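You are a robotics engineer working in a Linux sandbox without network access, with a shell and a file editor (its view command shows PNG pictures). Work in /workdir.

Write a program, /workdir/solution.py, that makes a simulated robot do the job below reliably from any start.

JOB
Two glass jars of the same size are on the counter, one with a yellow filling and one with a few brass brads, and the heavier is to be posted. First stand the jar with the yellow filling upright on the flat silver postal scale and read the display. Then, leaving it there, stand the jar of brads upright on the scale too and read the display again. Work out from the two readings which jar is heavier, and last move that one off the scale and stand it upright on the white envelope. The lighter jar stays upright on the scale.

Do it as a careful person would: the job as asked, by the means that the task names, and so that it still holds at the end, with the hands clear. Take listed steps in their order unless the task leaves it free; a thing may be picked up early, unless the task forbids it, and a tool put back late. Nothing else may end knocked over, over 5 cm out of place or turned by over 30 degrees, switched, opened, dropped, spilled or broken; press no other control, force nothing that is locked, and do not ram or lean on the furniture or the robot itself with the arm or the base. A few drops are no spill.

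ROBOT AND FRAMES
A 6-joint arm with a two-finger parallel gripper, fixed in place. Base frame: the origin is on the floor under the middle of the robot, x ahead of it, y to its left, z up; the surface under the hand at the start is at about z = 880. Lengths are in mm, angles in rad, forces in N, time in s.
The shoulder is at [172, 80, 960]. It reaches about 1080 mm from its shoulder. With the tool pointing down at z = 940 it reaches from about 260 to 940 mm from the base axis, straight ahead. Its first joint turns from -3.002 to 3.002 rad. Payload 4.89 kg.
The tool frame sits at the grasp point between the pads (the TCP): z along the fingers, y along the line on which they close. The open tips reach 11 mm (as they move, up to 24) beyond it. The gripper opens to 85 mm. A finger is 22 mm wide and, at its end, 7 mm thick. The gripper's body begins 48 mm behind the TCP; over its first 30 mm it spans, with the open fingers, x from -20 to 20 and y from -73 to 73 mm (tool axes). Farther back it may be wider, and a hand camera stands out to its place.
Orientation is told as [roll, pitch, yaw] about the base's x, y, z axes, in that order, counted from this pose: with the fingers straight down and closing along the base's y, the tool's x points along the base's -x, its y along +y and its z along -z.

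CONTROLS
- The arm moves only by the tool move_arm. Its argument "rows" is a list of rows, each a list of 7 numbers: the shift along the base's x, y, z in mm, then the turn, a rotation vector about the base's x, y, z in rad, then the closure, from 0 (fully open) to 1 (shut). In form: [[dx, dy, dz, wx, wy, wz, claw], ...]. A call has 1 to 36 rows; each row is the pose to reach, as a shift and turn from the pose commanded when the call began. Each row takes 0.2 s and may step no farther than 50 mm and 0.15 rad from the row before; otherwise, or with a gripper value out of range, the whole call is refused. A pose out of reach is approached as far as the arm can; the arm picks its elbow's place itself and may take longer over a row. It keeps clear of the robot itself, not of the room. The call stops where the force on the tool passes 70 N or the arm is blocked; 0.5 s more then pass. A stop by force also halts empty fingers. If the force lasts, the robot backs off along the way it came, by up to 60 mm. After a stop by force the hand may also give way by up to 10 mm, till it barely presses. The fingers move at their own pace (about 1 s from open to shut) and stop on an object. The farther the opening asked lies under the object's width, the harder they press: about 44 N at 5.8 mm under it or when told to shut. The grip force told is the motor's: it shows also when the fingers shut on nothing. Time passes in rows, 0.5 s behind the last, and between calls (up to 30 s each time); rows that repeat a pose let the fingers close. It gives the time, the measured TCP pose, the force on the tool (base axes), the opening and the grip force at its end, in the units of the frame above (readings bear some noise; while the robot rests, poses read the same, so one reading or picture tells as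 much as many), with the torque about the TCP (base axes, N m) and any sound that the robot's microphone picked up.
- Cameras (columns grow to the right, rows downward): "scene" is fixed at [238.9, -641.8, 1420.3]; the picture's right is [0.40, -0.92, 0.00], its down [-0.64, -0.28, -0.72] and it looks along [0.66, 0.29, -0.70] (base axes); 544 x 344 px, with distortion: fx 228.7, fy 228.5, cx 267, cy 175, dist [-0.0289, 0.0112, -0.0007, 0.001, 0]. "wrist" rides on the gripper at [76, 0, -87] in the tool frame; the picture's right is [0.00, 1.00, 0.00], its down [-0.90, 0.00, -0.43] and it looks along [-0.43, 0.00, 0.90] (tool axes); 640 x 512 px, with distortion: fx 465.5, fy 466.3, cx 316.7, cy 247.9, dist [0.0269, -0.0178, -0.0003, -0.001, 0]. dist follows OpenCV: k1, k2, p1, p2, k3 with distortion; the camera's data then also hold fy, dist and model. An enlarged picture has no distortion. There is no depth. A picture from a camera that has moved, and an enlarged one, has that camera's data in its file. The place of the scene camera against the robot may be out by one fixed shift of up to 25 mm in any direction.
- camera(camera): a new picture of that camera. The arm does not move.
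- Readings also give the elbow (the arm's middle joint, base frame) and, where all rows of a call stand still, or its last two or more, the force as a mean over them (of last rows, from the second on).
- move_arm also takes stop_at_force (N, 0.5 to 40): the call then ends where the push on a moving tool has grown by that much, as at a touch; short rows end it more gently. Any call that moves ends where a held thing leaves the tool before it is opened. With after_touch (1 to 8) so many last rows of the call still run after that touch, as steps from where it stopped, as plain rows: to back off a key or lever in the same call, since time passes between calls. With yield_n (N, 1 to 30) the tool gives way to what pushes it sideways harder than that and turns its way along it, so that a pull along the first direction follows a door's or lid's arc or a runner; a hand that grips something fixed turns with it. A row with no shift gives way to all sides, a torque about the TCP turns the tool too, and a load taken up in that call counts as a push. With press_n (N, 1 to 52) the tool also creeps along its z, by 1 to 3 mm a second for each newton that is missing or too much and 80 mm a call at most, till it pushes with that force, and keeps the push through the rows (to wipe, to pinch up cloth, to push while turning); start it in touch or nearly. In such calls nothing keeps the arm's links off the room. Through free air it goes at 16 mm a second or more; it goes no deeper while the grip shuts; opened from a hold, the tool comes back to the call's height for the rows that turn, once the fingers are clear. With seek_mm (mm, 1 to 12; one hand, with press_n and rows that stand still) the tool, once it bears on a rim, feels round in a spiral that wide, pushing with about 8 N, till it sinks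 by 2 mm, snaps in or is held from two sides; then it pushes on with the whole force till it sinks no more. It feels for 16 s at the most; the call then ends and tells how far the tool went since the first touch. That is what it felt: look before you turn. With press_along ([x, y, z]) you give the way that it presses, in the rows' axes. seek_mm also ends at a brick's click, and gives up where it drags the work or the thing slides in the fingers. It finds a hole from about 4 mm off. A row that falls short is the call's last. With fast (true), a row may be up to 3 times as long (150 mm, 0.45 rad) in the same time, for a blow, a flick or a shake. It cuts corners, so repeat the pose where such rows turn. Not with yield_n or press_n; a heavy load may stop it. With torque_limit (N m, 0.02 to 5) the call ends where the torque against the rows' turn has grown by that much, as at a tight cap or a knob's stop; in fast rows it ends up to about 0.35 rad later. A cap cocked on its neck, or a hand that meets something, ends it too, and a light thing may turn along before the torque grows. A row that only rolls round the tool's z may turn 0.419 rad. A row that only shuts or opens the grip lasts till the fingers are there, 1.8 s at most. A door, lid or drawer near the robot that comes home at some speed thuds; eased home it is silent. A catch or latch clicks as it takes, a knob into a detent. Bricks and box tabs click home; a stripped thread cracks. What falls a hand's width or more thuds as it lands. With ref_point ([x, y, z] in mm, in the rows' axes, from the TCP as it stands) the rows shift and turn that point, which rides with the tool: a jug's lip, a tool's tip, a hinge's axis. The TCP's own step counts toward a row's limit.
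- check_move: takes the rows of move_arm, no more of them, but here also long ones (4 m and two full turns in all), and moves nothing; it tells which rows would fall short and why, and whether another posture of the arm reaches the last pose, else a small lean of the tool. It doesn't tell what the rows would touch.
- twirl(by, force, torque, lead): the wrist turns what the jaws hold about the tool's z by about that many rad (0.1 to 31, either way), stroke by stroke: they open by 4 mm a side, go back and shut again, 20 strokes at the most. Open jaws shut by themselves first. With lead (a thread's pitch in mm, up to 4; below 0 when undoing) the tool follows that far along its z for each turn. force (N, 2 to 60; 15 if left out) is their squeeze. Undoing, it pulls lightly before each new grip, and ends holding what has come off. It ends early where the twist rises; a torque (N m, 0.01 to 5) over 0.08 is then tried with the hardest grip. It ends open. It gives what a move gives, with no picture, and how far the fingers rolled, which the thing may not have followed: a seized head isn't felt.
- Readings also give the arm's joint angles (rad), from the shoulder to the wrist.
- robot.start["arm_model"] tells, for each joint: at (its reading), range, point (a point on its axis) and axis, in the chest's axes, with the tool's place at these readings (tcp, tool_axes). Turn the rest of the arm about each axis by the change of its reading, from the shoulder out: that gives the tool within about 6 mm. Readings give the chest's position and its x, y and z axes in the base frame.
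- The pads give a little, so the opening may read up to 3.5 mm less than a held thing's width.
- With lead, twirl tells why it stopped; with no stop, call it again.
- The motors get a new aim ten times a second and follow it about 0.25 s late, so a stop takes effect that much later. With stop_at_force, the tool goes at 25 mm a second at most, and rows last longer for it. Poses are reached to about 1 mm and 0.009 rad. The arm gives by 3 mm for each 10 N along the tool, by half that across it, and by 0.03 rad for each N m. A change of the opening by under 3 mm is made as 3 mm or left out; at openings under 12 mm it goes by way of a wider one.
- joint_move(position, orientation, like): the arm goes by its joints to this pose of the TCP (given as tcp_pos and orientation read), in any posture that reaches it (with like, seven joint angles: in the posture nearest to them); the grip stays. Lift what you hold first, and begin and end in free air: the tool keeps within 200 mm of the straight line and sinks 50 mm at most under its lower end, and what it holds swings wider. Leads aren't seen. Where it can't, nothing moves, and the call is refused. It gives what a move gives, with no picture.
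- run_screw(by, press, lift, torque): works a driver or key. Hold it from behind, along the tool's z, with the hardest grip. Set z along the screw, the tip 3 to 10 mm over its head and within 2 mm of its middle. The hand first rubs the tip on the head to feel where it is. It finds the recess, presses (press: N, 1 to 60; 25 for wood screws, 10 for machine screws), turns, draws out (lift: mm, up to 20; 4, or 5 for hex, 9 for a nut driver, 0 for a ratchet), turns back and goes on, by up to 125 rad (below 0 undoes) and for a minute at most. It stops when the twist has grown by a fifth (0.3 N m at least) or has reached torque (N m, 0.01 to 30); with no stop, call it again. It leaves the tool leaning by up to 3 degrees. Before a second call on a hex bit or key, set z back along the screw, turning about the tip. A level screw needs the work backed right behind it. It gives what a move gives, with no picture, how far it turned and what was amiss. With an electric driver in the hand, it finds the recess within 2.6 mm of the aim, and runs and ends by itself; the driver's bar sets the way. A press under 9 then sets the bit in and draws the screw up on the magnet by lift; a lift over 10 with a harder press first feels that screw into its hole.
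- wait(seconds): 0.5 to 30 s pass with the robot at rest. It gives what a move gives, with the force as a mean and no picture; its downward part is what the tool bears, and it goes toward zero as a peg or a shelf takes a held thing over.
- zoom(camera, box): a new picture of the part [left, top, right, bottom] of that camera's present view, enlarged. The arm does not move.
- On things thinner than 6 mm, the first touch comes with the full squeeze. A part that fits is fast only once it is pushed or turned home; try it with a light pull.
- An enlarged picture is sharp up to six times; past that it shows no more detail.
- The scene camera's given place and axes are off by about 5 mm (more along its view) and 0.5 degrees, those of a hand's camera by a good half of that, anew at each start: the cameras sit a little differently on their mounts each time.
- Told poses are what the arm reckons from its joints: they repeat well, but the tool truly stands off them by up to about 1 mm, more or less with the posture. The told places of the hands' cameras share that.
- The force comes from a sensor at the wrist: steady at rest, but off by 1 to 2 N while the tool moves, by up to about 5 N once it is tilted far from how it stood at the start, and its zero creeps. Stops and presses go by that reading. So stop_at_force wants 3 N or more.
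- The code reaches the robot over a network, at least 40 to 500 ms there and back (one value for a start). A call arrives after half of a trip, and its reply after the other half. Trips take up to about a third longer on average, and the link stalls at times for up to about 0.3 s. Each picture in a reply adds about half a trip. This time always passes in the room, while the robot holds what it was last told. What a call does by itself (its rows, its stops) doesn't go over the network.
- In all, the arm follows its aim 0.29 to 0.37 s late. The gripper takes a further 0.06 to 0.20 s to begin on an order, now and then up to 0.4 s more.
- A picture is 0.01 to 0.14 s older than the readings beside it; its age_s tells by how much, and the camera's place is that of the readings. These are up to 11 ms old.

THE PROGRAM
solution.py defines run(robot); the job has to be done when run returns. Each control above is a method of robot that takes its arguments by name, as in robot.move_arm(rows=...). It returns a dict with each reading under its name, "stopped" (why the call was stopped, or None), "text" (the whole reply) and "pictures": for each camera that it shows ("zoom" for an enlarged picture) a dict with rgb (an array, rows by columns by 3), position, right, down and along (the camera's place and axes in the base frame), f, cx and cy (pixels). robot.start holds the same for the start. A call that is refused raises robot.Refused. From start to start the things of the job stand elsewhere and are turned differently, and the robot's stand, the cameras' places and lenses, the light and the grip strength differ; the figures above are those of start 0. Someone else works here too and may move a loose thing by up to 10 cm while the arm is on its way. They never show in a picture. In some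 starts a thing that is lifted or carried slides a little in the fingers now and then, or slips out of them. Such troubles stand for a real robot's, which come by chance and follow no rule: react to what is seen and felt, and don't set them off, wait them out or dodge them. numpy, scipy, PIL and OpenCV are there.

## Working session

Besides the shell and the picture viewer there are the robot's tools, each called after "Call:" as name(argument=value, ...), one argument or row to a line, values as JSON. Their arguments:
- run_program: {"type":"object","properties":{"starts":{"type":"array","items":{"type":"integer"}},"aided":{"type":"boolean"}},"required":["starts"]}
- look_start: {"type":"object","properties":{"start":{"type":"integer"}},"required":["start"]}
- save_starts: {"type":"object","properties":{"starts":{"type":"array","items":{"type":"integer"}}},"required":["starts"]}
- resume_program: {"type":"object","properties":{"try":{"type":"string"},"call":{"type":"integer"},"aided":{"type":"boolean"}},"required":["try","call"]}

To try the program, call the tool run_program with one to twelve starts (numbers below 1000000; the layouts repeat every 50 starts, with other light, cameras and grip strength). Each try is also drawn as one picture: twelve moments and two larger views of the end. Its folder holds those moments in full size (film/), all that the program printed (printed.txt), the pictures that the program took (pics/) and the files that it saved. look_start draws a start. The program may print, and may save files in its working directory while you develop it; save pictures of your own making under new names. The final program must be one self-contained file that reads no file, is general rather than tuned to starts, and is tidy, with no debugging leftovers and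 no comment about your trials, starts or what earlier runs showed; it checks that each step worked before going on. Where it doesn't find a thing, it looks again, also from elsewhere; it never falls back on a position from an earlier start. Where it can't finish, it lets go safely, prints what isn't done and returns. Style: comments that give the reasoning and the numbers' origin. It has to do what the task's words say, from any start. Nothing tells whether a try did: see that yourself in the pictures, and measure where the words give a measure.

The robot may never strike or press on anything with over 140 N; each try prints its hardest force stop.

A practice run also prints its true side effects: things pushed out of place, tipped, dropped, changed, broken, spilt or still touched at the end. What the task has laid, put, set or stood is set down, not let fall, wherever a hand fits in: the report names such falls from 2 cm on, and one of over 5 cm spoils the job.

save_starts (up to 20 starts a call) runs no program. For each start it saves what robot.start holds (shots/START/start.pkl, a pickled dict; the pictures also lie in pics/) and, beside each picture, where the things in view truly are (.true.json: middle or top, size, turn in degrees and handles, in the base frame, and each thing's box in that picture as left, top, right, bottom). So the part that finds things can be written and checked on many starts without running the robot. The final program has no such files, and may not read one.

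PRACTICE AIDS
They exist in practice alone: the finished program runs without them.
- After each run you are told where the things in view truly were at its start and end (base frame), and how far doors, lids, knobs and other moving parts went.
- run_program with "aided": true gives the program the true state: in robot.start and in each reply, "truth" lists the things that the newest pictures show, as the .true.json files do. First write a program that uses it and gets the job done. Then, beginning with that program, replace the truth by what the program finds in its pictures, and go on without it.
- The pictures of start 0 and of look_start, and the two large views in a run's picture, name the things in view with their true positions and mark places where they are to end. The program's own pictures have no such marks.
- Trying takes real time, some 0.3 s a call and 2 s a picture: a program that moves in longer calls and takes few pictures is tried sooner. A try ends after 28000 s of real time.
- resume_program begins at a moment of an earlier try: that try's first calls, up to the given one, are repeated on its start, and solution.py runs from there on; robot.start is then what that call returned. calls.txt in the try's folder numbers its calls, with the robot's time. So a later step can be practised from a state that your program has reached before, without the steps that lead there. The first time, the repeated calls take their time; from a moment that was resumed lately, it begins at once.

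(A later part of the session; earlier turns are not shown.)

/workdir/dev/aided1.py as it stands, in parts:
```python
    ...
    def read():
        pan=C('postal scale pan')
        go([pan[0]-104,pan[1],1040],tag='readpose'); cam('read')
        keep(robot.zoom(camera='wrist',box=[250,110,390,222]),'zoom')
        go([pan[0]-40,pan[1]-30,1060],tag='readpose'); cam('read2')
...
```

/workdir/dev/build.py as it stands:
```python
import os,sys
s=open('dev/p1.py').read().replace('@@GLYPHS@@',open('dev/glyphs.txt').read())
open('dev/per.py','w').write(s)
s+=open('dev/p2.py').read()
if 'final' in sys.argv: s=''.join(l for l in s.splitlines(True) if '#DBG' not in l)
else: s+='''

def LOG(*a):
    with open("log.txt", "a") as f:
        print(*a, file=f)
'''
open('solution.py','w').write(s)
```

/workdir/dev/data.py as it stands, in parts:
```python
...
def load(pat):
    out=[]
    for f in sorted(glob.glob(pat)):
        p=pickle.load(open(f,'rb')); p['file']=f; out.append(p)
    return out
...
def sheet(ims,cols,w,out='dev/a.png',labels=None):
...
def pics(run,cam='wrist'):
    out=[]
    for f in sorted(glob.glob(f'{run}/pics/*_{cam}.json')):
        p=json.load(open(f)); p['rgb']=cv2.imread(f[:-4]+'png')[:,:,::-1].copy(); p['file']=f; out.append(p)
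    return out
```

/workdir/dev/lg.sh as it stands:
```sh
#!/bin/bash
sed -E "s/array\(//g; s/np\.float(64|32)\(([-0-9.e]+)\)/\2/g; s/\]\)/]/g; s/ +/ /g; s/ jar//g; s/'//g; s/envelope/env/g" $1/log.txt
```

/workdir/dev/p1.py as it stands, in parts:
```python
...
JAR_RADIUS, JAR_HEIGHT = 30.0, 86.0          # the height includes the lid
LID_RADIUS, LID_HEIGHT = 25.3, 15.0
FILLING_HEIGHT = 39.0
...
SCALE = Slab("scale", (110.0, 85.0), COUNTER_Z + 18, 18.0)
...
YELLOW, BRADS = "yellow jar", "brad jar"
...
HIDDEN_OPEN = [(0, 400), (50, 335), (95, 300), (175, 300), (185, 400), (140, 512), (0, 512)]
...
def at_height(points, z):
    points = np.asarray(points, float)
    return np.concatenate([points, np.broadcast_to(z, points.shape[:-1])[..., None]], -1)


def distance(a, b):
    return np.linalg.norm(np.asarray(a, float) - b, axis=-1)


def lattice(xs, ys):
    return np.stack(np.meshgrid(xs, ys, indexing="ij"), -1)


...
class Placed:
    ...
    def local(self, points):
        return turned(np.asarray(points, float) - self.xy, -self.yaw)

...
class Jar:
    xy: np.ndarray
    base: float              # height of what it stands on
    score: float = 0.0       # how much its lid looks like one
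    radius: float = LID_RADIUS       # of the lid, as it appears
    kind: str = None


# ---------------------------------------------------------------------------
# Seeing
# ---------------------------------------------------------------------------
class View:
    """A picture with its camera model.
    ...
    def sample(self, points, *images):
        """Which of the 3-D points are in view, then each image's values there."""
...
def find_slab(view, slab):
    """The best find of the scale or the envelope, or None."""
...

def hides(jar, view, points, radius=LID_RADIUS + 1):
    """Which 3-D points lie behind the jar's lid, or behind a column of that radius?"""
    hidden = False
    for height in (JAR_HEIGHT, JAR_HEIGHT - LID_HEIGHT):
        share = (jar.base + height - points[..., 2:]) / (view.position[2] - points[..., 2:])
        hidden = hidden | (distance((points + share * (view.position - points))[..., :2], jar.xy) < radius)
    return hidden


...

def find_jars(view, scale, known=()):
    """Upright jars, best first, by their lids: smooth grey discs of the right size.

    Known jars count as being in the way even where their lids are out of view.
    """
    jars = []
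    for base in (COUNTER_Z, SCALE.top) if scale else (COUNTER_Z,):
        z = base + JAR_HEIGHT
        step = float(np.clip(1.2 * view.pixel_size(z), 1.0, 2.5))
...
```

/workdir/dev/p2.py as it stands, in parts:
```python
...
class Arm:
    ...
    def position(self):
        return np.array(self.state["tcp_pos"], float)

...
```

Call:
run_program(
  starts=[10,11,12,13,14,15,16,17],
)

```text
start 10: the program ran to its end; ended at 186 s after 101 calls; force stops 0; side effects: none; picture: runs/012_start10/film.png
truly, at the start (base frame, mm): bell jar middle [550.0, -460.0, 921.0], turned 90.0 degrees; postal scale pan top [588.0, -295.0, 898.0], turned -90.0 degrees; brad jar middle [420.0, -460.0, 921.0], turned 90.0 degrees; envelope middle [519.0, -646.0, 881.0], turned -80.0 degrees; bag sealer arm middle [625.0, -40.0, 1027.0], turned to -0.0 degrees (shut 0.0, open 24.0); bag sealer middle [650.0, -103.0, 924.0], turned -90.0 degrees; price labeller print button middle [484.0, 78.0, 923.0], slid to -0.0 (shut 0.0, open 3.0); price labeller six dollar button middle [448.0, 72.0, 923.0], slid to -0.0 (shut 0.0, open 3.0); price labeller middle [500.0, 153.0, 925.0], turned -90.0 degrees; price labeller five dollar button middle [448.0, 104.0, 923.0], slid to -0.0 (shut 0.0, open 3.0); price labeller power switch middle [488.0, 167.0, 926.0], slid to 0.0 (shut 0.0, open 14.0); card sleeve middle [420.0, -100.0, 883.0], turned -180.0 degrees; price labeller cord middle [789.0, 109.0, 900.0]; coloured pencil middle [812.0, -202.0, 957.0], turned 174.0 degrees; postal scale middle [570.0, -295.0, 889.0], turned -90.0 degrees; bag sealer plug middle [938.0, -50.0, 1030.0], turned -90.0 degrees
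truly, at the end (base frame, mm): bell jar middle [627.0, -281.0, 939.0], turned 90.0 degrees; postal scale pan top [588.0, -295.0, 898.0], turned -90.0 degrees; brad jar middle [521.0, -649.0, 924.0], turned 90.0 degrees; envelope middle [519.0, -646.0, 881.0], turned -80.0 degrees; lid middle [627.0, -281.0, 977.0], turned 90.0 degrees; postal scale tare button middle [484.0, -350.0, 899.0], slid to -0.0 (shut 0.0, open 2.0); bag sealer arm middle [625.0, -40.0, 1027.0], turned to -0.0 degrees (shut 0.0, open 24.0); postal scale middle [570.0, -295.0, 889.0], turned -90.0 degrees; wax pellet middle [656.0, -441.0, 888.0], turned 55.0 degrees; pencil sharpener middle [790.0, -350.0, 934.0], turned -90.0 degrees; wax pellet middle [656.0, -465.0, 888.0], turned 108.0 degrees; wax pellet middle [684.0, -441.0, 888.0], turned 55.0 degrees; coloured pencil middle [812.0, -202.0, 957.0], turned 174.0 degrees; wax pellet middle [684.0, -465.0, 888.0], turned 117.0 degrees; wax pellet middle [656.0, -489.0, 888.0], turned 51.0 degrees; wax dish middle [670.0, -465.0, 886.0], turned -90.0 degrees
truly, parts that move: bag sealer arm turns from 0 (shut) to 24 (open) degrees: -0 at the start, -0 to -0 on the way, -0 at the end; price labeller print button slides from 0 (shut) to 3 (open) mm: -0 at the start, -0 to -0 on the way, -0 at the end; price labeller six dollar button slides from 0 (shut) to 3 (open) mm: -0 at the start, -0 to -0 on the way, -0 at the end; price labeller five dollar button slides from 0 (shut) to 3 (open) mm: -0 at the start, -0 to -0 on the way, -0 at the end; price labeller power switch slides from 0 (shut) to 14 (open) mm: 0 at the start, 0 to 0 on the way, 0 at the end; postal scale tare button slides from 0 (shut) to 2 (open) mm: -0 at the start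, -0 to -0 on the way, -0 at the end; badge press lever turns from 0 (shut) to 55 (open) degrees: -0 at the start, -0 to -0 on the way, -0 at the end; wax warmer power switch slides from 0 (shut) to 14 (open) mm: 0 at the start, 0 to 0 on the way, 0 at the end
The display read 170 g, then 347 g: the brad jar is the heavier (177 g against 170 g).
Done: the brad jar is on the envelope; the scale shows 170 g.

start 11: the program ran to its end; ended at 228 s after 100 calls; force stops 0; side effects: none; picture: runs/012_start11/film.png
truly, at the start (base frame, mm): bell jar middle [550.0, -460.0, 921.0], turned 90.0 degrees; postal scale pan top [588.0, -295.0, 898.0], turned -90.0 degrees; brad jar middle [420.0, -460.0, 921.0], turned 90.0 degrees; envelope middle [439.0, -626.0, 881.0], turned 109.0 degrees; lid middle [420.0, -460.0, 959.0], turned 90.0 degrees; brass brad middle [411.0, -470.0, 892.0], turned 28.0 degrees; brass brad middle [407.0, -457.0, 892.0], turned -77.0 degrees; brass brad middle [425.0, -473.0, 892.0], turned 47.0 degrees; brass brad middle [420.0, -460.0, 892.0], turned 76.0 degrees; brass brad middle [416.0, -447.0, 892.0], turned 1.0 degrees; brass brad middle [429.0, -450.0, 892.0], turned -56.0 degrees; lid middle [550.0, -460.0, 959.0], turned 90.0 degrees; postal scale tare button middle [484.0, -350.0, 899.0], slid to -0.0 (shut 0.0, open 2.0); postal scale middle [570.0, -295.0, 889.0], turned -90.0 degrees; wax pellet middle [656.0, -489.0, 888.0], turned 51.0 degrees; wax pellet middle [656.0, -465.0, 888.0], turned 108.0 degrees
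truly, at the end (base frame, mm): bell jar middle [621.0, -276.0, 939.0], turned 89.0 degrees; postal scale pan top [588.0, -295.0, 898.0], turned -90.0 degrees; brad jar middle [437.0, -625.0, 924.0], turned 93.0 degrees; envelope middle [439.0, -626.0, 881.0], turned 109.0 degrees; lid middle [621.0, -276.0, 977.0], turned 89.0 degrees; postal scale tare button middle [484.0, -350.0, 899.0], slid to -0.0 (shut 0.0, open 2.0); bag sealer arm middle [625.0, -40.0, 1027.0], turned to -0.0 degrees (shut 0.0, open 24.0); postal scale middle [570.0, -295.0, 889.0], turned -90.0 degrees; wax pellet middle [656.0, -441.0, 888.0], turned 55.0 degrees; pencil sharpener middle [790.0, -350.0, 934.0], turned -90.0 degrees; wax pellet middle [656.0, -465.0, 888.0], turned 108.0 degrees; wax pellet middle [684.0, -441.0, 888.0], turned 55.0 degrees; coloured pencil middle [812.0, -202.0, 957.0], turned 174.0 degrees; wax pellet middle [684.0, -465.0, 888.0], turned 117.0 degrees; wax pellet middle [656.0, -489.0, 888.0], turned 51.0 degrees; wax dish middle [670.0, -465.0, 886.0], turned -90.0 degrees
truly, parts that move: postal scale tare button slides from 0 (shut) to 2 (open) mm: -0 at the start, -0 to -0 on the way, -0 at the end; bag sealer arm turns from 0 (shut) to 24 (open) degrees: -0 at the start, -0 to -0 on the way, -0 at the end; wax warmer power switch slides from 0 (shut) to 14 (open) mm: 0 at the start, 0 to 0 on the way, 0 at the end; shavings tray slides from 0 (shut) to 60 (open) mm: 0 at the start, 0 to 0 on the way, 0 at the end; badge press lever turns from 0 (shut) to 55 (open) degrees: -0 at the start, -0 to -0 on the way, -0 at the end; counter badge drawer slides from 0 (shut) to 330 (open) mm: 0 at the start, 0 to 0 on the way, 0 at the end
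The display read 170 g, then 347 g: the brad jar is the heavier (177 g against 170 g).
Done: the brad jar is on the envelope; the scale shows 170 g.

start 12: the program ran to its end; ended at 191 s after 100 calls; force stops 0; side effects: none; picture: runs/012_start12/film.png
truly, at the start (base frame, mm): bell jar middle [600.0, -460.0, 921.0], turned 90.0 degrees; postal scale pan top [638.0, -295.0, 898.0], turned -90.0 degrees; brad jar middle [470.0, -460.0, 921.0], turned 90.0 degrees; envelope middle [569.0, -611.0, 881.0], turned 164.0 degrees; lid middle [470.0, -460.0, 959.0], turned 90.0 degrees; brass brad middle [457.0, -457.0, 892.0], turned -77.0 degrees; brass brad middle [466.0, -447.0, 892.0], turned 1.0 degrees; brass brad middle [461.0, -470.0, 892.0], turned 28.0 degrees; brass brad middle [470.0, -460.0, 892.0], turned 76.0 degrees; brass brad middle [479.0, -450.0, 892.0], turned -56.0 degrees; brass brad middle [475.0, -473.0, 892.0], turned 47.0 degrees; lid middle [600.0, -460.0, 959.0], turned 90.0 degrees; postal scale tare button middle [534.0, -350.0, 899.0], slid to -0.0 (shut 0.0, open 2.0); postal scale middle [620.0, -295.0, 889.0], turned -90.0 degrees; wax pellet middle [706.0, -441.0, 888.0], turned 55.0 degrees; card sleeve middle [470.0, -100.0, 883.0], turned -180.0 degrees
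truly, at the end (base frame, mm): bell jar middle [672.0, -278.0, 939.0], turned 90.0 degrees; postal scale pan top [638.0, -295.0, 898.0], turned -90.0 degrees; brad jar middle [568.0, -612.0, 924.0], turned 91.0 degrees; envelope middle [569.0, -611.0, 881.0], turned 164.0 degrees; lid middle [672.0, -278.0, 977.0], turned 90.0 degrees; postal scale tare button middle [534.0, -350.0, 899.0], slid to -0.0 (shut 0.0, open 2.0); bag sealer arm middle [675.0, -40.0, 1027.0], turned to -0.0 degrees (shut 0.0, open 24.0); postal scale middle [620.0, -295.0, 889.0], turned -90.0 degrees; wax pellet middle [706.0, -441.0, 888.0], turned 55.0 degrees; pencil sharpener middle [840.0, -350.0, 934.0], turned -90.0 degrees; lid middle [568.0, -612.0, 961.0], turned 91.0 degrees; wax pellet middle [706.0, -465.0, 888.0], turned 108.0 degrees; wax pellet middle [734.0, -441.0, 888.0], turned 55.0 degrees; coloured pencil middle [862.0, -202.0, 957.0], turned 174.0 degrees; wax pellet middle [734.0, -465.0, 888.0], turned 117.0 degrees; wax pellet middle [706.0, -489.0, 888.0], turned 51.0 degrees
truly, parts that move: postal scale tare button slides from 0 (shut) to 2 (open) mm: -0 at the start, -0 to -0 on the way, -0 at the end; bag sealer arm turns from 0 (shut) to 24 (open) degrees: -0 at the start, -0 to -0 on the way, -0 at the end; badge press lever turns from 0 (shut) to 55 (open) degrees: -0 at the start, -0 to -0 on the way, -0 at the end; wax warmer power switch slides from 0 (shut) to 14 (open) mm: 0 at the start, 0 to 0 on the way, 0 at the end; shavings tray slides from 0 (shut) to 60 (open) mm: 0 at the start, 0 to 0 on the way, 0 at the end; badge press ram slides from 0 (shut) to 29 (open) mm: -0 at the start, -0 to -0 on the way, -0 at the end; badge die tray slides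 from 0 (shut) to 125 (open) mm: 0 at the start, 0 to 0 on the way, 0 at the end; counter badge drawer slides from 0 (shut) to 330 (open) mm: 0 at the start, 0 to 0 on the way, 0 at the end
The display read 170 g, then 347 g: the brad jar is the heavier (177 g against 170 g).
Done: the brad jar is on the envelope; the scale shows 170 g.

start 13: the program ran to its end; ended at 199 s after 102 calls; force stops 0; side effects: none; picture: runs/012_start13/film.png
truly, at the start (base frame, mm): bell jar middle [550.0, -460.0, 921.0], turned 90.0 degrees; postal scale pan top [588.0, -295.0, 898.0], turned -90.0 degrees; brad jar middle [420.0, -460.0, 921.0], turned 90.0 degrees; envelope middle [469.0, -648.0, 881.0], turned -106.0 degrees; lid middle [420.0, -460.0, 959.0], turned 90.0 degrees; brass brad middle [411.0, -470.0, 892.0], turned 28.0 degrees; brass brad middle [407.0, -457.0, 892.0], turned -77.0 degrees; brass brad middle [420.0, -460.0, 892.0], turned 76.0 degrees; brass brad middle [425.0, -473.0, 892.0], turned 47.0 degrees; brass brad middle [416.0, -447.0, 892.0], turned 1.0 degrees; brass brad middle [433.0, -462.0, 892.0], turned 61.0 degrees; brass brad middle [429.0, -450.0, 892.0], turned -56.0 degrees; lid middle [550.0, -460.0, 959.0], turned 90.0 degrees; postal scale tare button middle [484.0, -350.0, 899.0], slid to -0.0 (shut 0.0, open 2.0); postal scale middle [570.0, -295.0, 889.0], turned -90.0 degrees; wax pellet middle [656.0, -489.0, 888.0], turned 51.0 degrees
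truly, at the end (base frame, mm): bell jar middle [623.0, -279.0, 939.0], turned 90.0 degrees; postal scale pan top [588.0, -295.0, 898.0], turned -90.0 degrees; brad jar middle [468.0, -648.0, 924.0], turned 102.0 degrees; envelope middle [469.0, -648.0, 881.0], turned -106.0 degrees; lid middle [623.0, -279.0, 977.0], turned 90.0 degrees; postal scale tare button middle [484.0, -350.0, 899.0], slid to -0.0 (shut 0.0, open 2.0); bag sealer arm middle [625.0, -40.0, 1027.0], turned to -0.0 degrees (shut 0.0, open 24.0); postal scale middle [570.0, -295.0, 889.0], turned -90.0 degrees; wax pellet middle [656.0, -441.0, 888.0], turned 55.0 degrees; pencil sharpener middle [790.0, -350.0, 934.0], turned -90.0 degrees; wax pellet middle [656.0, -465.0, 888.0], turned 108.0 degrees; wax pellet middle [684.0, -441.0, 888.0], turned 55.0 degrees; coloured pencil middle [812.0, -202.0, 957.0], turned 174.0 degrees; wax pellet middle [684.0, -465.0, 888.0], turned 117.0 degrees; wax pellet middle [656.0, -489.0, 888.0], turned 51.0 degrees; wax dish middle [670.0, -465.0, 886.0], turned -90.0 degrees
truly, parts that move: postal scale tare button slides from 0 (shut) to 2 (open) mm: -0 at the start, -0 to -0 on the way, -0 at the end; wax warmer power switch slides from 0 (shut) to 14 (open) mm: 0 at the start, 0 to 0 on the way, 0 at the end; badge press lever turns from 0 (shut) to 55 (open) degrees: -0 at the start, -0 to -0 on the way, -0 at the end; badge press ram slides from 0 (shut) to 29 (open) mm: -0 at the start, -0 to -0 on the way, -0 at the end; shavings tray slides from 0 (shut) to 60 (open) mm: 0 at the start, 0 to 0 on the way, 0 at the end; bag sealer arm turns from 0 (shut) to 24 (open) degrees: -0 at the start, -0 to -0 on the way, -0 at the end; counter badge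 drawer slides from 0 (shut) to 330 (open) mm: 0 at the start, 0 to 0 on the way, 0 at the end
The display read 170 g, then 347 g: the brad jar is the heavier (177 g against 170 g).
Done: the brad jar is on the envelope; the scale shows 170 g.

start 14: the program ran to its end; ended at 206 s after 100 calls; force stops 0; side effects: none; picture: runs/012_start14/film.png
truly, at the start (base frame, mm): bell jar middle [550.0, -460.0, 921.0], turned 90.0 degrees; postal scale pan top [588.0, -295.0, 898.0], turned -90.0 degrees; brad jar middle [420.0, -460.0, 921.0], turned 90.0 degrees; envelope middle [439.0, -631.0, 881.0], turned -48.0 degrees; lid middle [420.0, -460.0, 959.0], turned 90.0 degrees; brass brad middle [415.0, -447.0, 892.0], turned 1.0 degrees; brass brad middle [407.0, -458.0, 892.0], turned -77.0 degrees; brass brad middle [420.0, -460.0, 892.0], turned 76.0 degrees; brass brad middle [429.0, -450.0, 892.0], turned -56.0 degrees; brass brad middle [411.0, -470.0, 892.0], turned 28.0 degrees; brass brad middle [425.0, -473.0, 892.0], turned 47.0 degrees; postal scale tare button middle [484.0, -350.0, 899.0], slid to -0.0 (shut 0.0, open 2.0); lid middle [550.0, -460.0, 959.0], turned 90.0 degrees; postal scale middle [570.0, -295.0, 889.0], turned -90.0 degrees; wax pellet middle [656.0, -441.0, 888.0], turned 55.0 degrees; wax pellet middle [656.0, -465.0, 888.0], turned 108.0 degrees
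truly, at the end (base frame, mm): bell jar middle [626.0, -279.0, 939.0], turned 92.0 degrees; postal scale pan top [588.0, -295.0, 898.0], turned -90.0 degrees; brad jar middle [438.0, -632.0, 924.0], turned 95.0 degrees; envelope middle [439.0, -631.0, 881.0], turned -48.0 degrees; lid middle [626.0, -279.0, 977.0], turned 92.0 degrees; bag sealer arm middle [625.0, -40.0, 1027.0], turned to -0.0 degrees (shut 0.0, open 24.0); postal scale tare button middle [484.0, -350.0, 899.0], slid to -0.0 (shut 0.0, open 2.0); postal scale middle [570.0, -295.0, 889.0], turned -90.0 degrees; wax pellet middle [656.0, -441.0, 888.0], turned 55.0 degrees; pencil sharpener middle [790.0, -350.0, 934.0], turned -90.0 degrees; wax pellet middle [656.0, -465.0, 888.0], turned 108.0 degrees; wax pellet middle [684.0, -441.0, 888.0], turned 55.0 degrees; coloured pencil middle [812.0, -202.0, 957.0], turned 174.0 degrees; wax pellet middle [684.0, -465.0, 888.0], turned 117.0 degrees; wax pellet middle [656.0, -489.0, 888.0], turned 51.0 degrees; wax dish middle [670.0, -465.0, 886.0], turned -90.0 degrees
truly, parts that move: postal scale tare button slides from 0 (shut) to 2 (open) mm: -0 at the start, -0 to -0 on the way, -0 at the end; badge press lever turns from 0 (shut) to 55 (open) degrees: -0 at the start, -0 to -0 on the way, -0 at the end; badge press ram slides from 0 (shut) to 29 (open) mm: -0 at the start, -0 to -0 on the way, -0 at the end; wax warmer power switch slides from 0 (shut) to 14 (open) mm: 0 at the start, 0 to 0 on the way, 0 at the end; shavings tray slides from 0 (shut) to 60 (open) mm: 0 at the start, 0 to 0 on the way, 0 at the end; bag sealer arm turns from 0 (shut) to 24 (open) degrees: -0 at the start, -0 to -0 on the way, -0 at the end; counter badge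 drawer slides from 0 (shut) to 330 (open) mm: 0 at the start, 0 to 0 on the way, 0 at the end; badge die tray slides from 0 (shut) to 125 (open) mm: 0 at the start, 0 to 0 on the way, 0 at the end
The display read 170 g, then 347 g: the brad jar is the heavier (177 g against 170 g).
Done: the brad jar is on the envelope; the scale shows 170 g.

start 15: the program ran to its end; ended at 175 s after 123 calls; force stops 0; side effects: none; picture: runs/012_start15/film.png
truly, at the start (base frame, mm): bell jar middle [550.0, -410.0, 921.0], turned 90.0 degrees; postal scale pan top [588.0, -245.0, 898.0], turned -90.0 degrees; brad jar middle [420.0, -410.0, 921.0], turned 90.0 degrees; envelope middle [448.0, -589.0, 881.0], turned -71.0 degrees; lid middle [420.0, -410.0, 959.0], turned 90.0 degrees; brass brad middle [407.0, -408.0, 892.0], turned -77.0 degrees; brass brad middle [411.0, -420.0, 892.0], turned 28.0 degrees; brass brad middle [415.0, -397.0, 892.0], turned 1.0 degrees; brass brad middle [420.0, -410.0, 892.0], turned 76.0 degrees; brass brad middle [425.0, -423.0, 892.0], turned 47.0 degrees; brass brad middle [429.0, -400.0, 892.0], turned -56.0 degrees; brass brad middle [433.0, -412.0, 892.0], turned 61.0 degrees; lid middle [550.0, -410.0, 959.0], turned 90.0 degrees; postal scale tare button middle [484.0, -300.0, 899.0], slid to -0.0 (shut 0.0, open 2.0)
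truly, at the end (base frame, mm): bell jar middle [550.0, -410.0, 921.0], turned 90.0 degrees; postal scale pan top [588.0, -245.0, 898.0], turned -90.0 degrees; brad jar middle [420.0, -410.0, 921.0], turned 90.0 degrees; envelope middle [448.0, -589.0, 881.0], turned -71.0 degrees; lid middle [420.0, -410.0, 959.0], turned 90.0 degrees; lid middle [550.0, -410.0, 959.0], turned 90.0 degrees; postal scale tare button middle [484.0, -300.0, 899.0], slid to -0.0 (shut 0.0, open 2.0)
truly, parts that move: postal scale tare button slides from 0 (shut) to 2 (open) mm: -0 at the start, -0 to -0 on the way, -0 at the end; bag sealer arm turns from 0 (shut) to 24 (open) degrees: -0 at the start, -0 to -0 on the way, -0 at the end; wax warmer power switch slides from 0 (shut) to 14 (open) mm: 0 at the start, 0 to 0 on the way, 0 at the end; badge press lever turns from 0 (shut) to 55 (open) degrees: -0 at the start, -0 to -0 on the way, -0 at the end
Once more: from close by, this is the other jar.
Once more: from close by, this is the other jar.
Once more: from close by, this is the other jar.
Once more: from close by, this is the other jar.
Once more: from close by, this is the other jar.
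Once more: from close by, this is the other jar.
Once more: from close by, this is the other jar.
Once more: from close by, this is the other jar.
Once more: from close by, this is the other jar.
Once more: from close by, this is the other jar.
Once more: from close by, this is the other jar.
Once more: from close by, this is the other jar.
Once more: from close by, this is the other jar.
Once more: from close by, this is the other jar.
Once more: from close by, this is the other jar.
Once more: from close by, this is the other jar.
Once more: from close by, this is the other jar.
Once more: from close by, this is the other jar.
Once more: from close by, this is the other jar.
Once more: from close by, this is the other jar.
Not done: weighing the yellow jar, and what follows it, because it keeps going wrong.

start 16: the program ran to its end; ended at 209 s after 115 calls; force stops 0; side effects: none; picture: runs/012_start16/film.png
truly, at the start (base frame, mm): bell jar middle [500.0, -460.0, 921.0], turned 90.0 degrees; postal scale pan top [538.0, -295.0, 898.0], turned -90.0 degrees; brad jar middle [370.0, -460.0, 921.0], turned 90.0 degrees; envelope middle [499.0, -626.0, 881.0], turned -126.0 degrees; lid middle [370.0, -460.0, 959.0], turned 90.0 degrees; postal scale tare button middle [434.0, -350.0, 899.0], slid to -0.0 (shut 0.0, open 2.0); lid middle [500.0, -460.0, 959.0], turned 90.0 degrees; brass brad middle [366.0, -447.0, 892.0], turned 1.0 degrees; brass brad middle [357.0, -457.0, 892.0], turned -77.0 degrees; brass brad middle [379.0, -450.0, 892.0], turned -56.0 degrees; brass brad middle [370.0, -460.0, 892.0], turned 76.0 degrees; brass brad middle [361.0, -470.0, 892.0], turned 28.0 degrees; postal scale middle [520.0, -295.0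, 889.0], turned -90.0 degrees; card sleeve middle [370.0, -100.0, 883.0], turned -180.0 degrees; wax pellet middle [606.0, -441.0, 888.0], turned 55.0 degrees; wax pellet middle [606.0, -465.0, 888.0], turned 108.0 degrees
truly, at the end (base frame, mm): bell jar middle [574.0, -278.0, 939.0], turned 90.0 degrees; postal scale pan top [538.0, -295.0, 898.0], turned -90.0 degrees; brad jar middle [499.0, -627.0, 924.0], turned 94.0 degrees; envelope middle [499.0, -626.0, 881.0], turned -126.0 degrees; lid middle [574.0, -278.0, 977.0], turned 90.0 degrees; bag sealer arm middle [575.0, -40.0, 1027.0], turned to -0.0 degrees (shut 0.0, open 24.0); postal scale tare button middle [434.0, -350.0, 899.0], slid to -0.0 (shut 0.0, open 2.0); postal scale middle [520.0, -295.0, 889.0], turned -90.0 degrees; wax pellet middle [606.0, -441.0, 888.0], turned 55.0 degrees; pencil sharpener middle [740.0, -350.0, 934.0], turned -90.0 degrees; wax pellet middle [606.0, -465.0, 888.0], turned 108.0 degrees; wax pellet middle [634.0, -441.0, 888.0], turned 55.0 degrees; coloured pencil middle [762.0, -202.0, 957.0], turned 174.0 degrees; lid middle [499.0, -627.0, 961.0], turned 94.0 degrees; wax pellet middle [634.0, -465.0, 888.0], turned 117.0 degrees; wax pellet middle [606.0, -489.0, 888.0], turned 51.0 degrees
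truly, parts that move: postal scale tare button slides from 0 (shut) to 2 (open) mm: -0 at the start, -0 to -0 on the way, -0 at the end; bag sealer arm turns from 0 (shut) to 24 (open) degrees: -0 at the start, -0 to -0 on the way, -0 at the end; wax warmer power switch slides from 0 (shut) to 14 (open) mm: 0 at the start, 0 to 0 on the way, 0 at the end; shavings tray slides from 0 (shut) to 60 (open) mm: 0 at the start, 0 to 0 on the way, 0 at the end; badge press ram slides from 0 (shut) to 29 (open) mm: -0 at the start, -0 to -0 on the way, -0 at the end; badge die tray slides from 0 (shut) to 125 (open) mm: 0 at the start, 0 to 0 on the way, 0 at the end
Once more: the brad jar slipped or met something.
The display read 170 g, then 347 g: the brad jar is the heavier (177 g against 170 g).
Done: the brad jar is on the envelope; the scale shows 170 g.

start 17: the program ran to its end; ended at 234 s after 131 calls; force stops 0; side effects: brass brad tipped; brass brad tipped; picture: runs/012_start17/film.png
truly, at the start (base frame, mm): bell jar middle [500.0, -460.0, 921.0], turned 90.0 degrees; postal scale pan top [538.0, -295.0, 898.0], turned -90.0 degrees; brad jar middle [370.0, -460.0, 921.0], turned 90.0 degrees; envelope middle [458.0, -634.0, 881.0], turned 175.0 degrees; bag sealer arm middle [575.0, -40.0, 1027.0], turned to -0.0 degrees (shut 0.0, open 24.0); postal scale middle [520.0, -295.0, 889.0], turned -90.0 degrees; postal scale tare button middle [434.0, -350.0, 899.0], slid to -0.0 (shut 0.0, open 2.0); lid middle [500.0, -460.0, 959.0], turned 90.0 degrees; bag sealer middle [600.0, -104.0, 924.0], turned -90.0 degrees; coloured pencil middle [762.0, -202.0, 957.0], turned 174.0 degrees; card sleeve middle [370.0, -100.0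, 883.0], turned 180.0 degrees; coloured pencil middle [782.0, -229.0, 958.0], turned -66.0 degrees; lid middle [370.0, -460.0, 959.0], turned 90.0 degrees; pencil sharpener middle [740.0, -350.0, 934.0], turned -90.0 degrees; coloured pencil middle [795.0, -198.0, 957.0], turned 54.0 degrees; wax pellet middle [606.0, -441.0, 888.0], turned 55.0 degrees
truly, at the end (base frame, mm): bell jar middle [572.0, -278.0, 939.0], turned 90.0 degrees; postal scale pan top [538.0, -295.0, 898.0], turned -90.0 degrees; brad jar middle [458.0, -637.0, 924.0], turned 88.0 degrees; envelope middle [458.0, -634.0, 881.0], turned 175.0 degrees; lid middle [572.0, -278.0, 977.0], turned 90.0 degrees; postal scale tare button middle [434.0, -350.0, 899.0], slid to -0.0 (shut 0.0, open 2.0); bag sealer arm middle [575.0, -40.0, 1027.0], turned to -0.0 degrees (shut 0.0, open 24.0); postal scale middle [520.0, -295.0, 889.0], turned -90.0 degrees; wax pellet middle [606.0, -441.0, 888.0], turned 55.0 degrees; pencil sharpener middle [740.0, -350.0, 934.0], turned -90.0 degrees; wax pellet middle [606.0, -465.0, 888.0], turned 108.0 degrees; wax pellet middle [634.0, -441.0, 888.0], turned 55.0 degrees; coloured pencil middle [762.0, -202.0, 957.0], turned 174.0 degrees; wax pellet middle [634.0, -465.0, 888.0], turned 117.0 degrees; wax pellet middle [606.0, -489.0, 888.0], turned 51.0 degrees; wax dish middle [620.0, -465.0, 886.0], turned -90.0 degrees
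truly, parts that move: bag sealer arm turns from 0 (shut) to 24 (open) degrees: -0 at the start, -0 to -0 on the way, -0 at the end; postal scale tare button slides from 0 (shut) to 2 (open) mm: -0 at the start, -0 to -0 on the way, -0 at the end; badge press lever turns from 0 (shut) to 55 (open) degrees: -0 at the start, -0 to -0 on the way, -0 at the end; wax warmer power switch slides from 0 (shut) to 14 (open) mm: 0 at the start, 0 to 0 on the way, 0 at the end; shavings tray slides from 0 (shut) to 60 (open) mm: 0 at the start, 0 to 0 on the way, 0 at the end; counter badge drawer slides from 0 (shut) to 330 (open) mm: 0 at the start, 0 to 0 on the way, 0 at the end; badge press ram slides from 0 (shut) to 29 (open) mm: -0 at the start, -0 to -0 on the way, -0 at the end; badge die tray slides from 0 (shut) to 125 (open) mm: 0 at the start, 0 to 0 on the way, 0 at the end
The display read 170 g, then 347 g: the brad jar is the heavier (177 g against 170 g).
Once more: the brad jar slipped or met something.
Once more: the brad jar slipped or met something.
Done: the brad jar is on the envelope; the scale shows 170 g.
```

```bash
cd /workdir; dev/lg.sh runs/012_start15 | head -9 | cut -c1-230; echo; dev/lg.sh runs/012_start17 | tail -32 | grep -v "^survey\|^read" | cut -c1-150; echo; dev/lg.sh runs/012_start16 | grep -B3 SETB | cut -c1-150; grep -h "camera error" runs/012*/log.txt | cut -c1-36; cat > /tmp/a.py <<'E'
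import sys; sys.path.insert(0,'dev')
from data import *; from per import *
P=pics('runs/012_start15')[1:7]
sheet([p['rgb'] for p in P],3,520,labels=[p['file'][5:-11] for p in P])
E
python /tmp/a.py
```

```text
survey 6.1 [ 482.3 -248.3 1291. ] [(scale, [ 568.8, -249. ], 0.0, 1.0, 1.0)] [([ 549.9, -417.7], 880.0, yellow, 0.93), ([ 417.1, -418.1], 880.0, brad, 0.8)]
survey 8.8 [ 477.5 -378.8 1290.7] [(scale, [ 568.8, -249. ], 0.0, 1.0, 1.0), (env, [ 444.8, -599.2], 0.34, 0.68, 1.0)] [([ 549.3, -415.1], 880.0, yellow, 0.95), ([ 416.8, -415.5], 880.0, None, 0.86)]
sight 12.8 yellow [ 549.3 -415.1] [([ 551.2, -411.2], 880.0, brad, 0.91, 26.8)]
SETBACK from close by, this is the other
survey 16.7 [ 417. -424.8 1290.4] [(scale, [ 568.4, -247.4], -0.0, 0.86, 1.0), (env, [ 446.4, -597.2], 0.34, 1.0, 0.99)] [([ 550. , -413.6], 880.0, yellow, 0.96), ([ 417.7, -414.1], 880.0, None, 0.91)]
sight 20.8 yellow [ 417.7 -414.1] [([ 421.4, -411.7], 880.0, brad, 0.95, 26.9)]
SETBACK from close by, this is the other
survey 23.8 [ 417. -422.1 1289.6] [(scale, [ 568.5, -247.1], 0.0, 0.86, 1.0), (env, [ 446.7, -597.4], 0.35, 1.0, 0.99)] [([ 550.2, -413.6], 880.0, yellow, 0.96), ([ 417.8, -413.8], 880.0, None, 0.91)]
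sight 29.3 yellow [ 550.2 -413.6] [([ 551. , -411.6], 880.0, brad, 0.91, 26.8)]

shift 109.5 [ 503.6 -313.5 958. ] 1.19 59.5 
lower [ 503.4 -313.7 950.1] -0.1 stopped in row 7: the force on the tool changed by
sight 137.4 brad [ 501.9 -314.8] [([ 502.4, -313.4], 898.0, brad, 0.75, 24.8), ([ 574.5, -277.6], 898.0, brad, 0.75, 25.2)]
shift 146.0 [ 502.3 -313.8 958.1] 1.42 59.5 
shift 148.8 [ 496.3 -349.4 958.6] -1.84 59.5 stopped in row 4: the force on the tool 
lower [ 496.4 -349.3 958.6] -0.1 stopped in row 3: the force on the tool changed by
SETBACK the brad slipped or met something
sight 163.2 brad [ 497.1 -350.4] [([ 497.4, -349.6], 898.0, brad, 0.67, 24.9)]
shift 172.0 [ 497. -349.8 957.5] 1.06 59.5 
shift 174.0 [ 496.7 -351. 958. ] 1.11 59.5 
shift 178.3 [ 495.7 -421.2 958.4] -1.16 52.4 
lower [ 495.7 -421.1 958.4] -0.3 stopped in row 2: the force on the tool changed by
SETBACK the brad slipped or met something
sight 192.6 brad [ 493.7 -422. ] [([ 494.5, -421.3], 880.0, brad, 0.95, 25.2)]
shift 201.8 [ 495. -420.4 940.6] 1.19 59.5 
shift 204.0 [ 491. -438.8 941.5] 1.0 59.5 
shift 213.4 [ 458.6 -636.5 941.8] 0.94 59.5 
lower [ 458.7 -637. 934.3] -0.2 stopped in row 6: the force on the tool changed by

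shift 87.6 [ 369.6 -460.5 939.7] 1.04 59.6 
shift 94.9 [ 496.3 -420.4 940.3] -0.73 59.6 
lower [ 496.3 -420.4 940.3] -0.8 stopped in row 3: the force on the tool changed by
SETBACK the brad slipped or met something
camera error [-1.   1.2  1.1] [array
camera error [-2.   0.   3.1] [array
camera error [ 2.1 -0.4 -3.2] [array
camera error [ 0.4 -1.2 -0.7] [array
camera error [-1.7  0.8 -1.5] [array
camera error [-0.3 -4.3 -1. ] [array
camera error [-2.  -0.5  0.7] [array
```

View /workdir/dev/a.png

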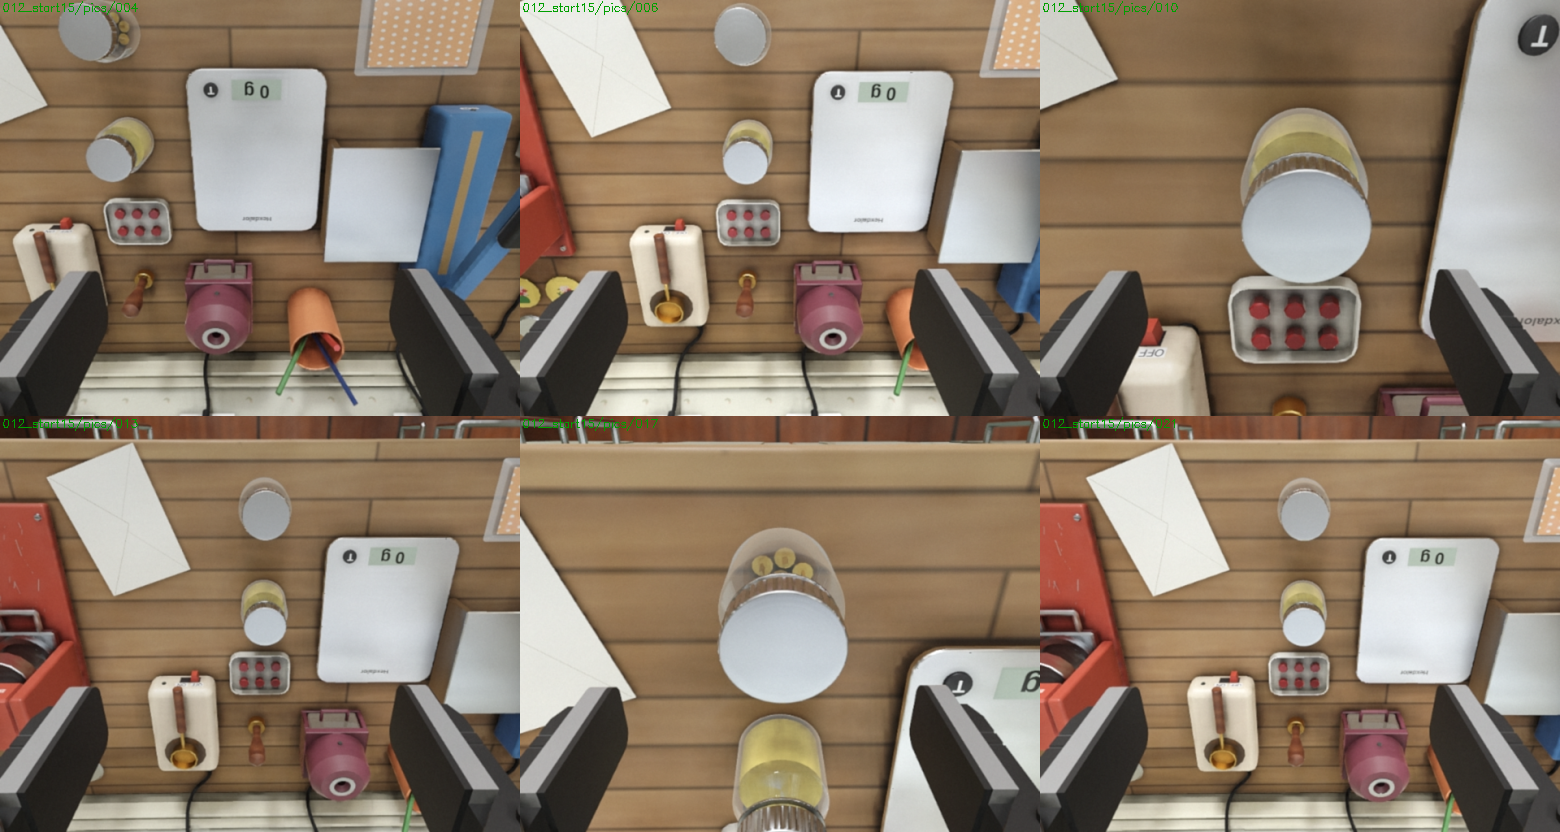

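```bash
cd /workdir; python - <<'E'
s=open('dev/p1.py').read()
a=s.index('def hides('); b=s.index('def find_jars')
s=s[:a]+'''def hides(jar, view, points, radius, heights):
    """Which 3-D points lie behind discs of that radius at those heights of the jar?"""
    hidden = False
    for height in heights:
        share = (jar.level(height) - points[..., 2:]) / (view.position[2] - points[..., 2:])
        crossing = (points + share * (view.position - points))[..., :2]
        hidden = hidden | (distance(crossing, jar.xy) < radius * jar.radius / LID_RADIUS)
    return hidden


def jar_kind(view, jar, jars):
    """Tell the jars apart by how much of the filling's space looks yellow.

    Brass is yellow too, but the brads fill only spots. None: too little shows
    past the lids, or the share is neither high nor low.
    """
    disc = lattice(np.arange(-25, 25.1, 2), np.arange(-25, 25.1, 2))
    disc = jar.xy + disc[distance(disc, 0) < 25] * jar.radius / LID_RADIUS
    filling = np.array([at_height(disc, jar.level(height)) for height in np.linspace(10, FILLING_HEIGHT, 5)])
    visible, yellow = view.sample(filling, view.yellow)
    visible &= ~hides(jar, view, filling, LID_RADIUS + 2, (JAR_HEIGHT, JAR_HEIGHT - LID_HEIGHT))
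    for other in jars:
        if other is not jar:
            visible &= ~hides(other, view, filling, JAR_RADIUS + 4, np.linspace(FILLING_HEIGHT, JAR_HEIGHT, 4))
    if visible.mean() < 0.12:
        return None
    # The steel lid serves as the grey that cancels the colour cast.
    grey = np.median(view.sample(at_height(disc, jar.base + JAR_HEIGHT), view.yellow)[1])
    share = np.mean(yellow[visible] - grey > 0.1)
    jar.dbg = (visible.mean(), share, np.mean(yellow[visible] - grey > 0.15), np.median(yellow[visible] - grey))  #DBG
    return YELLOW if share > 0.8 else BRADS if share < 0.6 else None


'''+s[b:]
s=s.replace('''    kind: str = None

''','''    kind: str = None

    def level(self, height):
        """The z at which this height of the jar appears, by the lid's apparent size."""
        return self.base + JAR_HEIGHT - (JAR_HEIGHT - height) * self.radius / LID_RADIUS

''',1)
open('dev/p1.py','w').write(s)
E
python dev/build.py; cat > dev/t_kind.py <<'E'
import sys,os; sys.path.insert(0,'dev')
from data import *; import per; from per import *
from multiprocessing import Pool
def det(p):
    cv2.setNumThreads(1)
    v=View(p,HIDDEN_OPEN); return [(j.xy,j.base,j.score,j.radius) for j in find_jars(v,p['scale'])]
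def label(s,xy):
    l=s.local(xy)
    if distance(l,(-20,-165))<15 or distance(l,(53,18))<15: return 'Y'
    if distance(l,(-150,-165))<15 or distance(l,(-17,-18))<15 or l[1]<-260: return 'B'
if __name__=='__main__':
    C=pickle.load(open('/tmp/kind.pkl','rb')) if os.path.exists('/tmp/kind.pkl') else {}
    P=[]
    for r in sys.argv[1:]:
        Q=pics(r)[:45]
        if r not in C: C[r]=next(x for x in (find_slab(View(p,HIDDEN_OPEN),SCALE) for p in Q[1:]) if x)
        for p in Q: p['scale']=C[r]
        P+=[p for p in Q if p['position'][2]>1090]
    N=[p for p in P if p['file'] not in C]
    for p,d in zip(N,Pool(2).map(det,N)): C[p['file']]=d
    pickle.dump(C,open('/tmp/kind.pkl','wb')); S={}
    for p in P:
        v=View(p,HIDDEN_OPEN); J=[Jar(*d) for d in C[p['file']]]
        for j in J:
            t=label(p['scale'],j.xy)
            if not t: continue
            K=list(J)
            if t=='Y' and j.base>880 and not any(k is not j and k.base>880 for k in J): continue
            k=jar_kind(v,j,K)
            if hasattr(j,'dbg'):
                S.setdefault((t,'far' if p['position'][2]>1300 else 'near',j.base),[]).append(j.dbg)
                if k=={'Y':BRADS,'B':YELLOW}[t]: print('WRONG',p['file'][5:-11],t,j.base,np.round(j.dbg,2))
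    np.set_printoptions(suppress=True,linewidth=150,precision=2)
    for k,a in sorted(S.items()): print(k,len(a),*np.percentile(np.array(a),[0,5,50,95,100],axis=0).T)
E
python dev/t_kind.py runs/01[012]*
```

```text
WRONG 011_start0/pics/160 Y 880.0 [0.28 0.59 0.56 0.2 ]
WRONG 012_start16/pics/111 Y 898.0 [0.29 0.6  0.39 0.12]
('B', 'far', 880.0) 31 [0.12 0.15 0.35 0.69 0.91] [0.09 0.12 0.32 0.58 0.61] [0.   0.02 0.18 0.5  0.58] [-0.05 -0.02  0.06  0.18  0.26]
('B', 'far', 898.0) 43 [0.12 0.12 0.48 0.57 0.67] [0.   0.01 0.34 0.58 0.62] [0.   0.   0.15 0.43 0.49] [-0.01  0.01  0.06  0.13  0.15]
('B', 'near', 880.0) 29 [0.23 0.26 0.28 0.67 0.81] [0.16 0.23 0.39 0.61 0.68] [0.01 0.1  0.27 0.55 0.65] [-0.05 -0.03  0.04  0.2   0.25]
('B', 'near', 898.0) 38 [0.24 0.25 0.28 0.74 0.75] [0.09 0.14 0.36 0.51 0.54] [0.   0.04 0.26 0.46 0.49] [-0.01 -0.01  0.02  0.11  0.13]
('Y', 'far', 880.0) 54 [0.24 0.24 0.4  0.49 0.55] [0.63 0.97 1.   1.   1.  ] [0.55 0.87 0.97 1.   1.  ] [0.17 0.25 0.26 0.32 0.37]
('Y', 'far', 898.0) 29 [0.29 0.29 0.31 0.47 0.65] [0.6  0.65 0.89 0.96 0.97] [0.39 0.47 0.78 0.87 0.9 ] [0.12 0.14 0.23 0.3  0.31]
('Y', 'near', 880.0) 50 [0.22 0.25 0.27 0.61 0.93] [0.59 0.91 0.99 1.   1.  ] [0.56 0.84 0.92 0.99 1.  ] [0.2  0.24 0.27 0.39 0.41]
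('Y', 'near', 898.0) 26 [0.35 0.36 0.39 0.44 0.45] [0.72 0.72 0.81 0.86 0.88] [0.62 0.63 0.7  0.78 0.79] [0.19 0.19 0.2  0.26 0.27]
```

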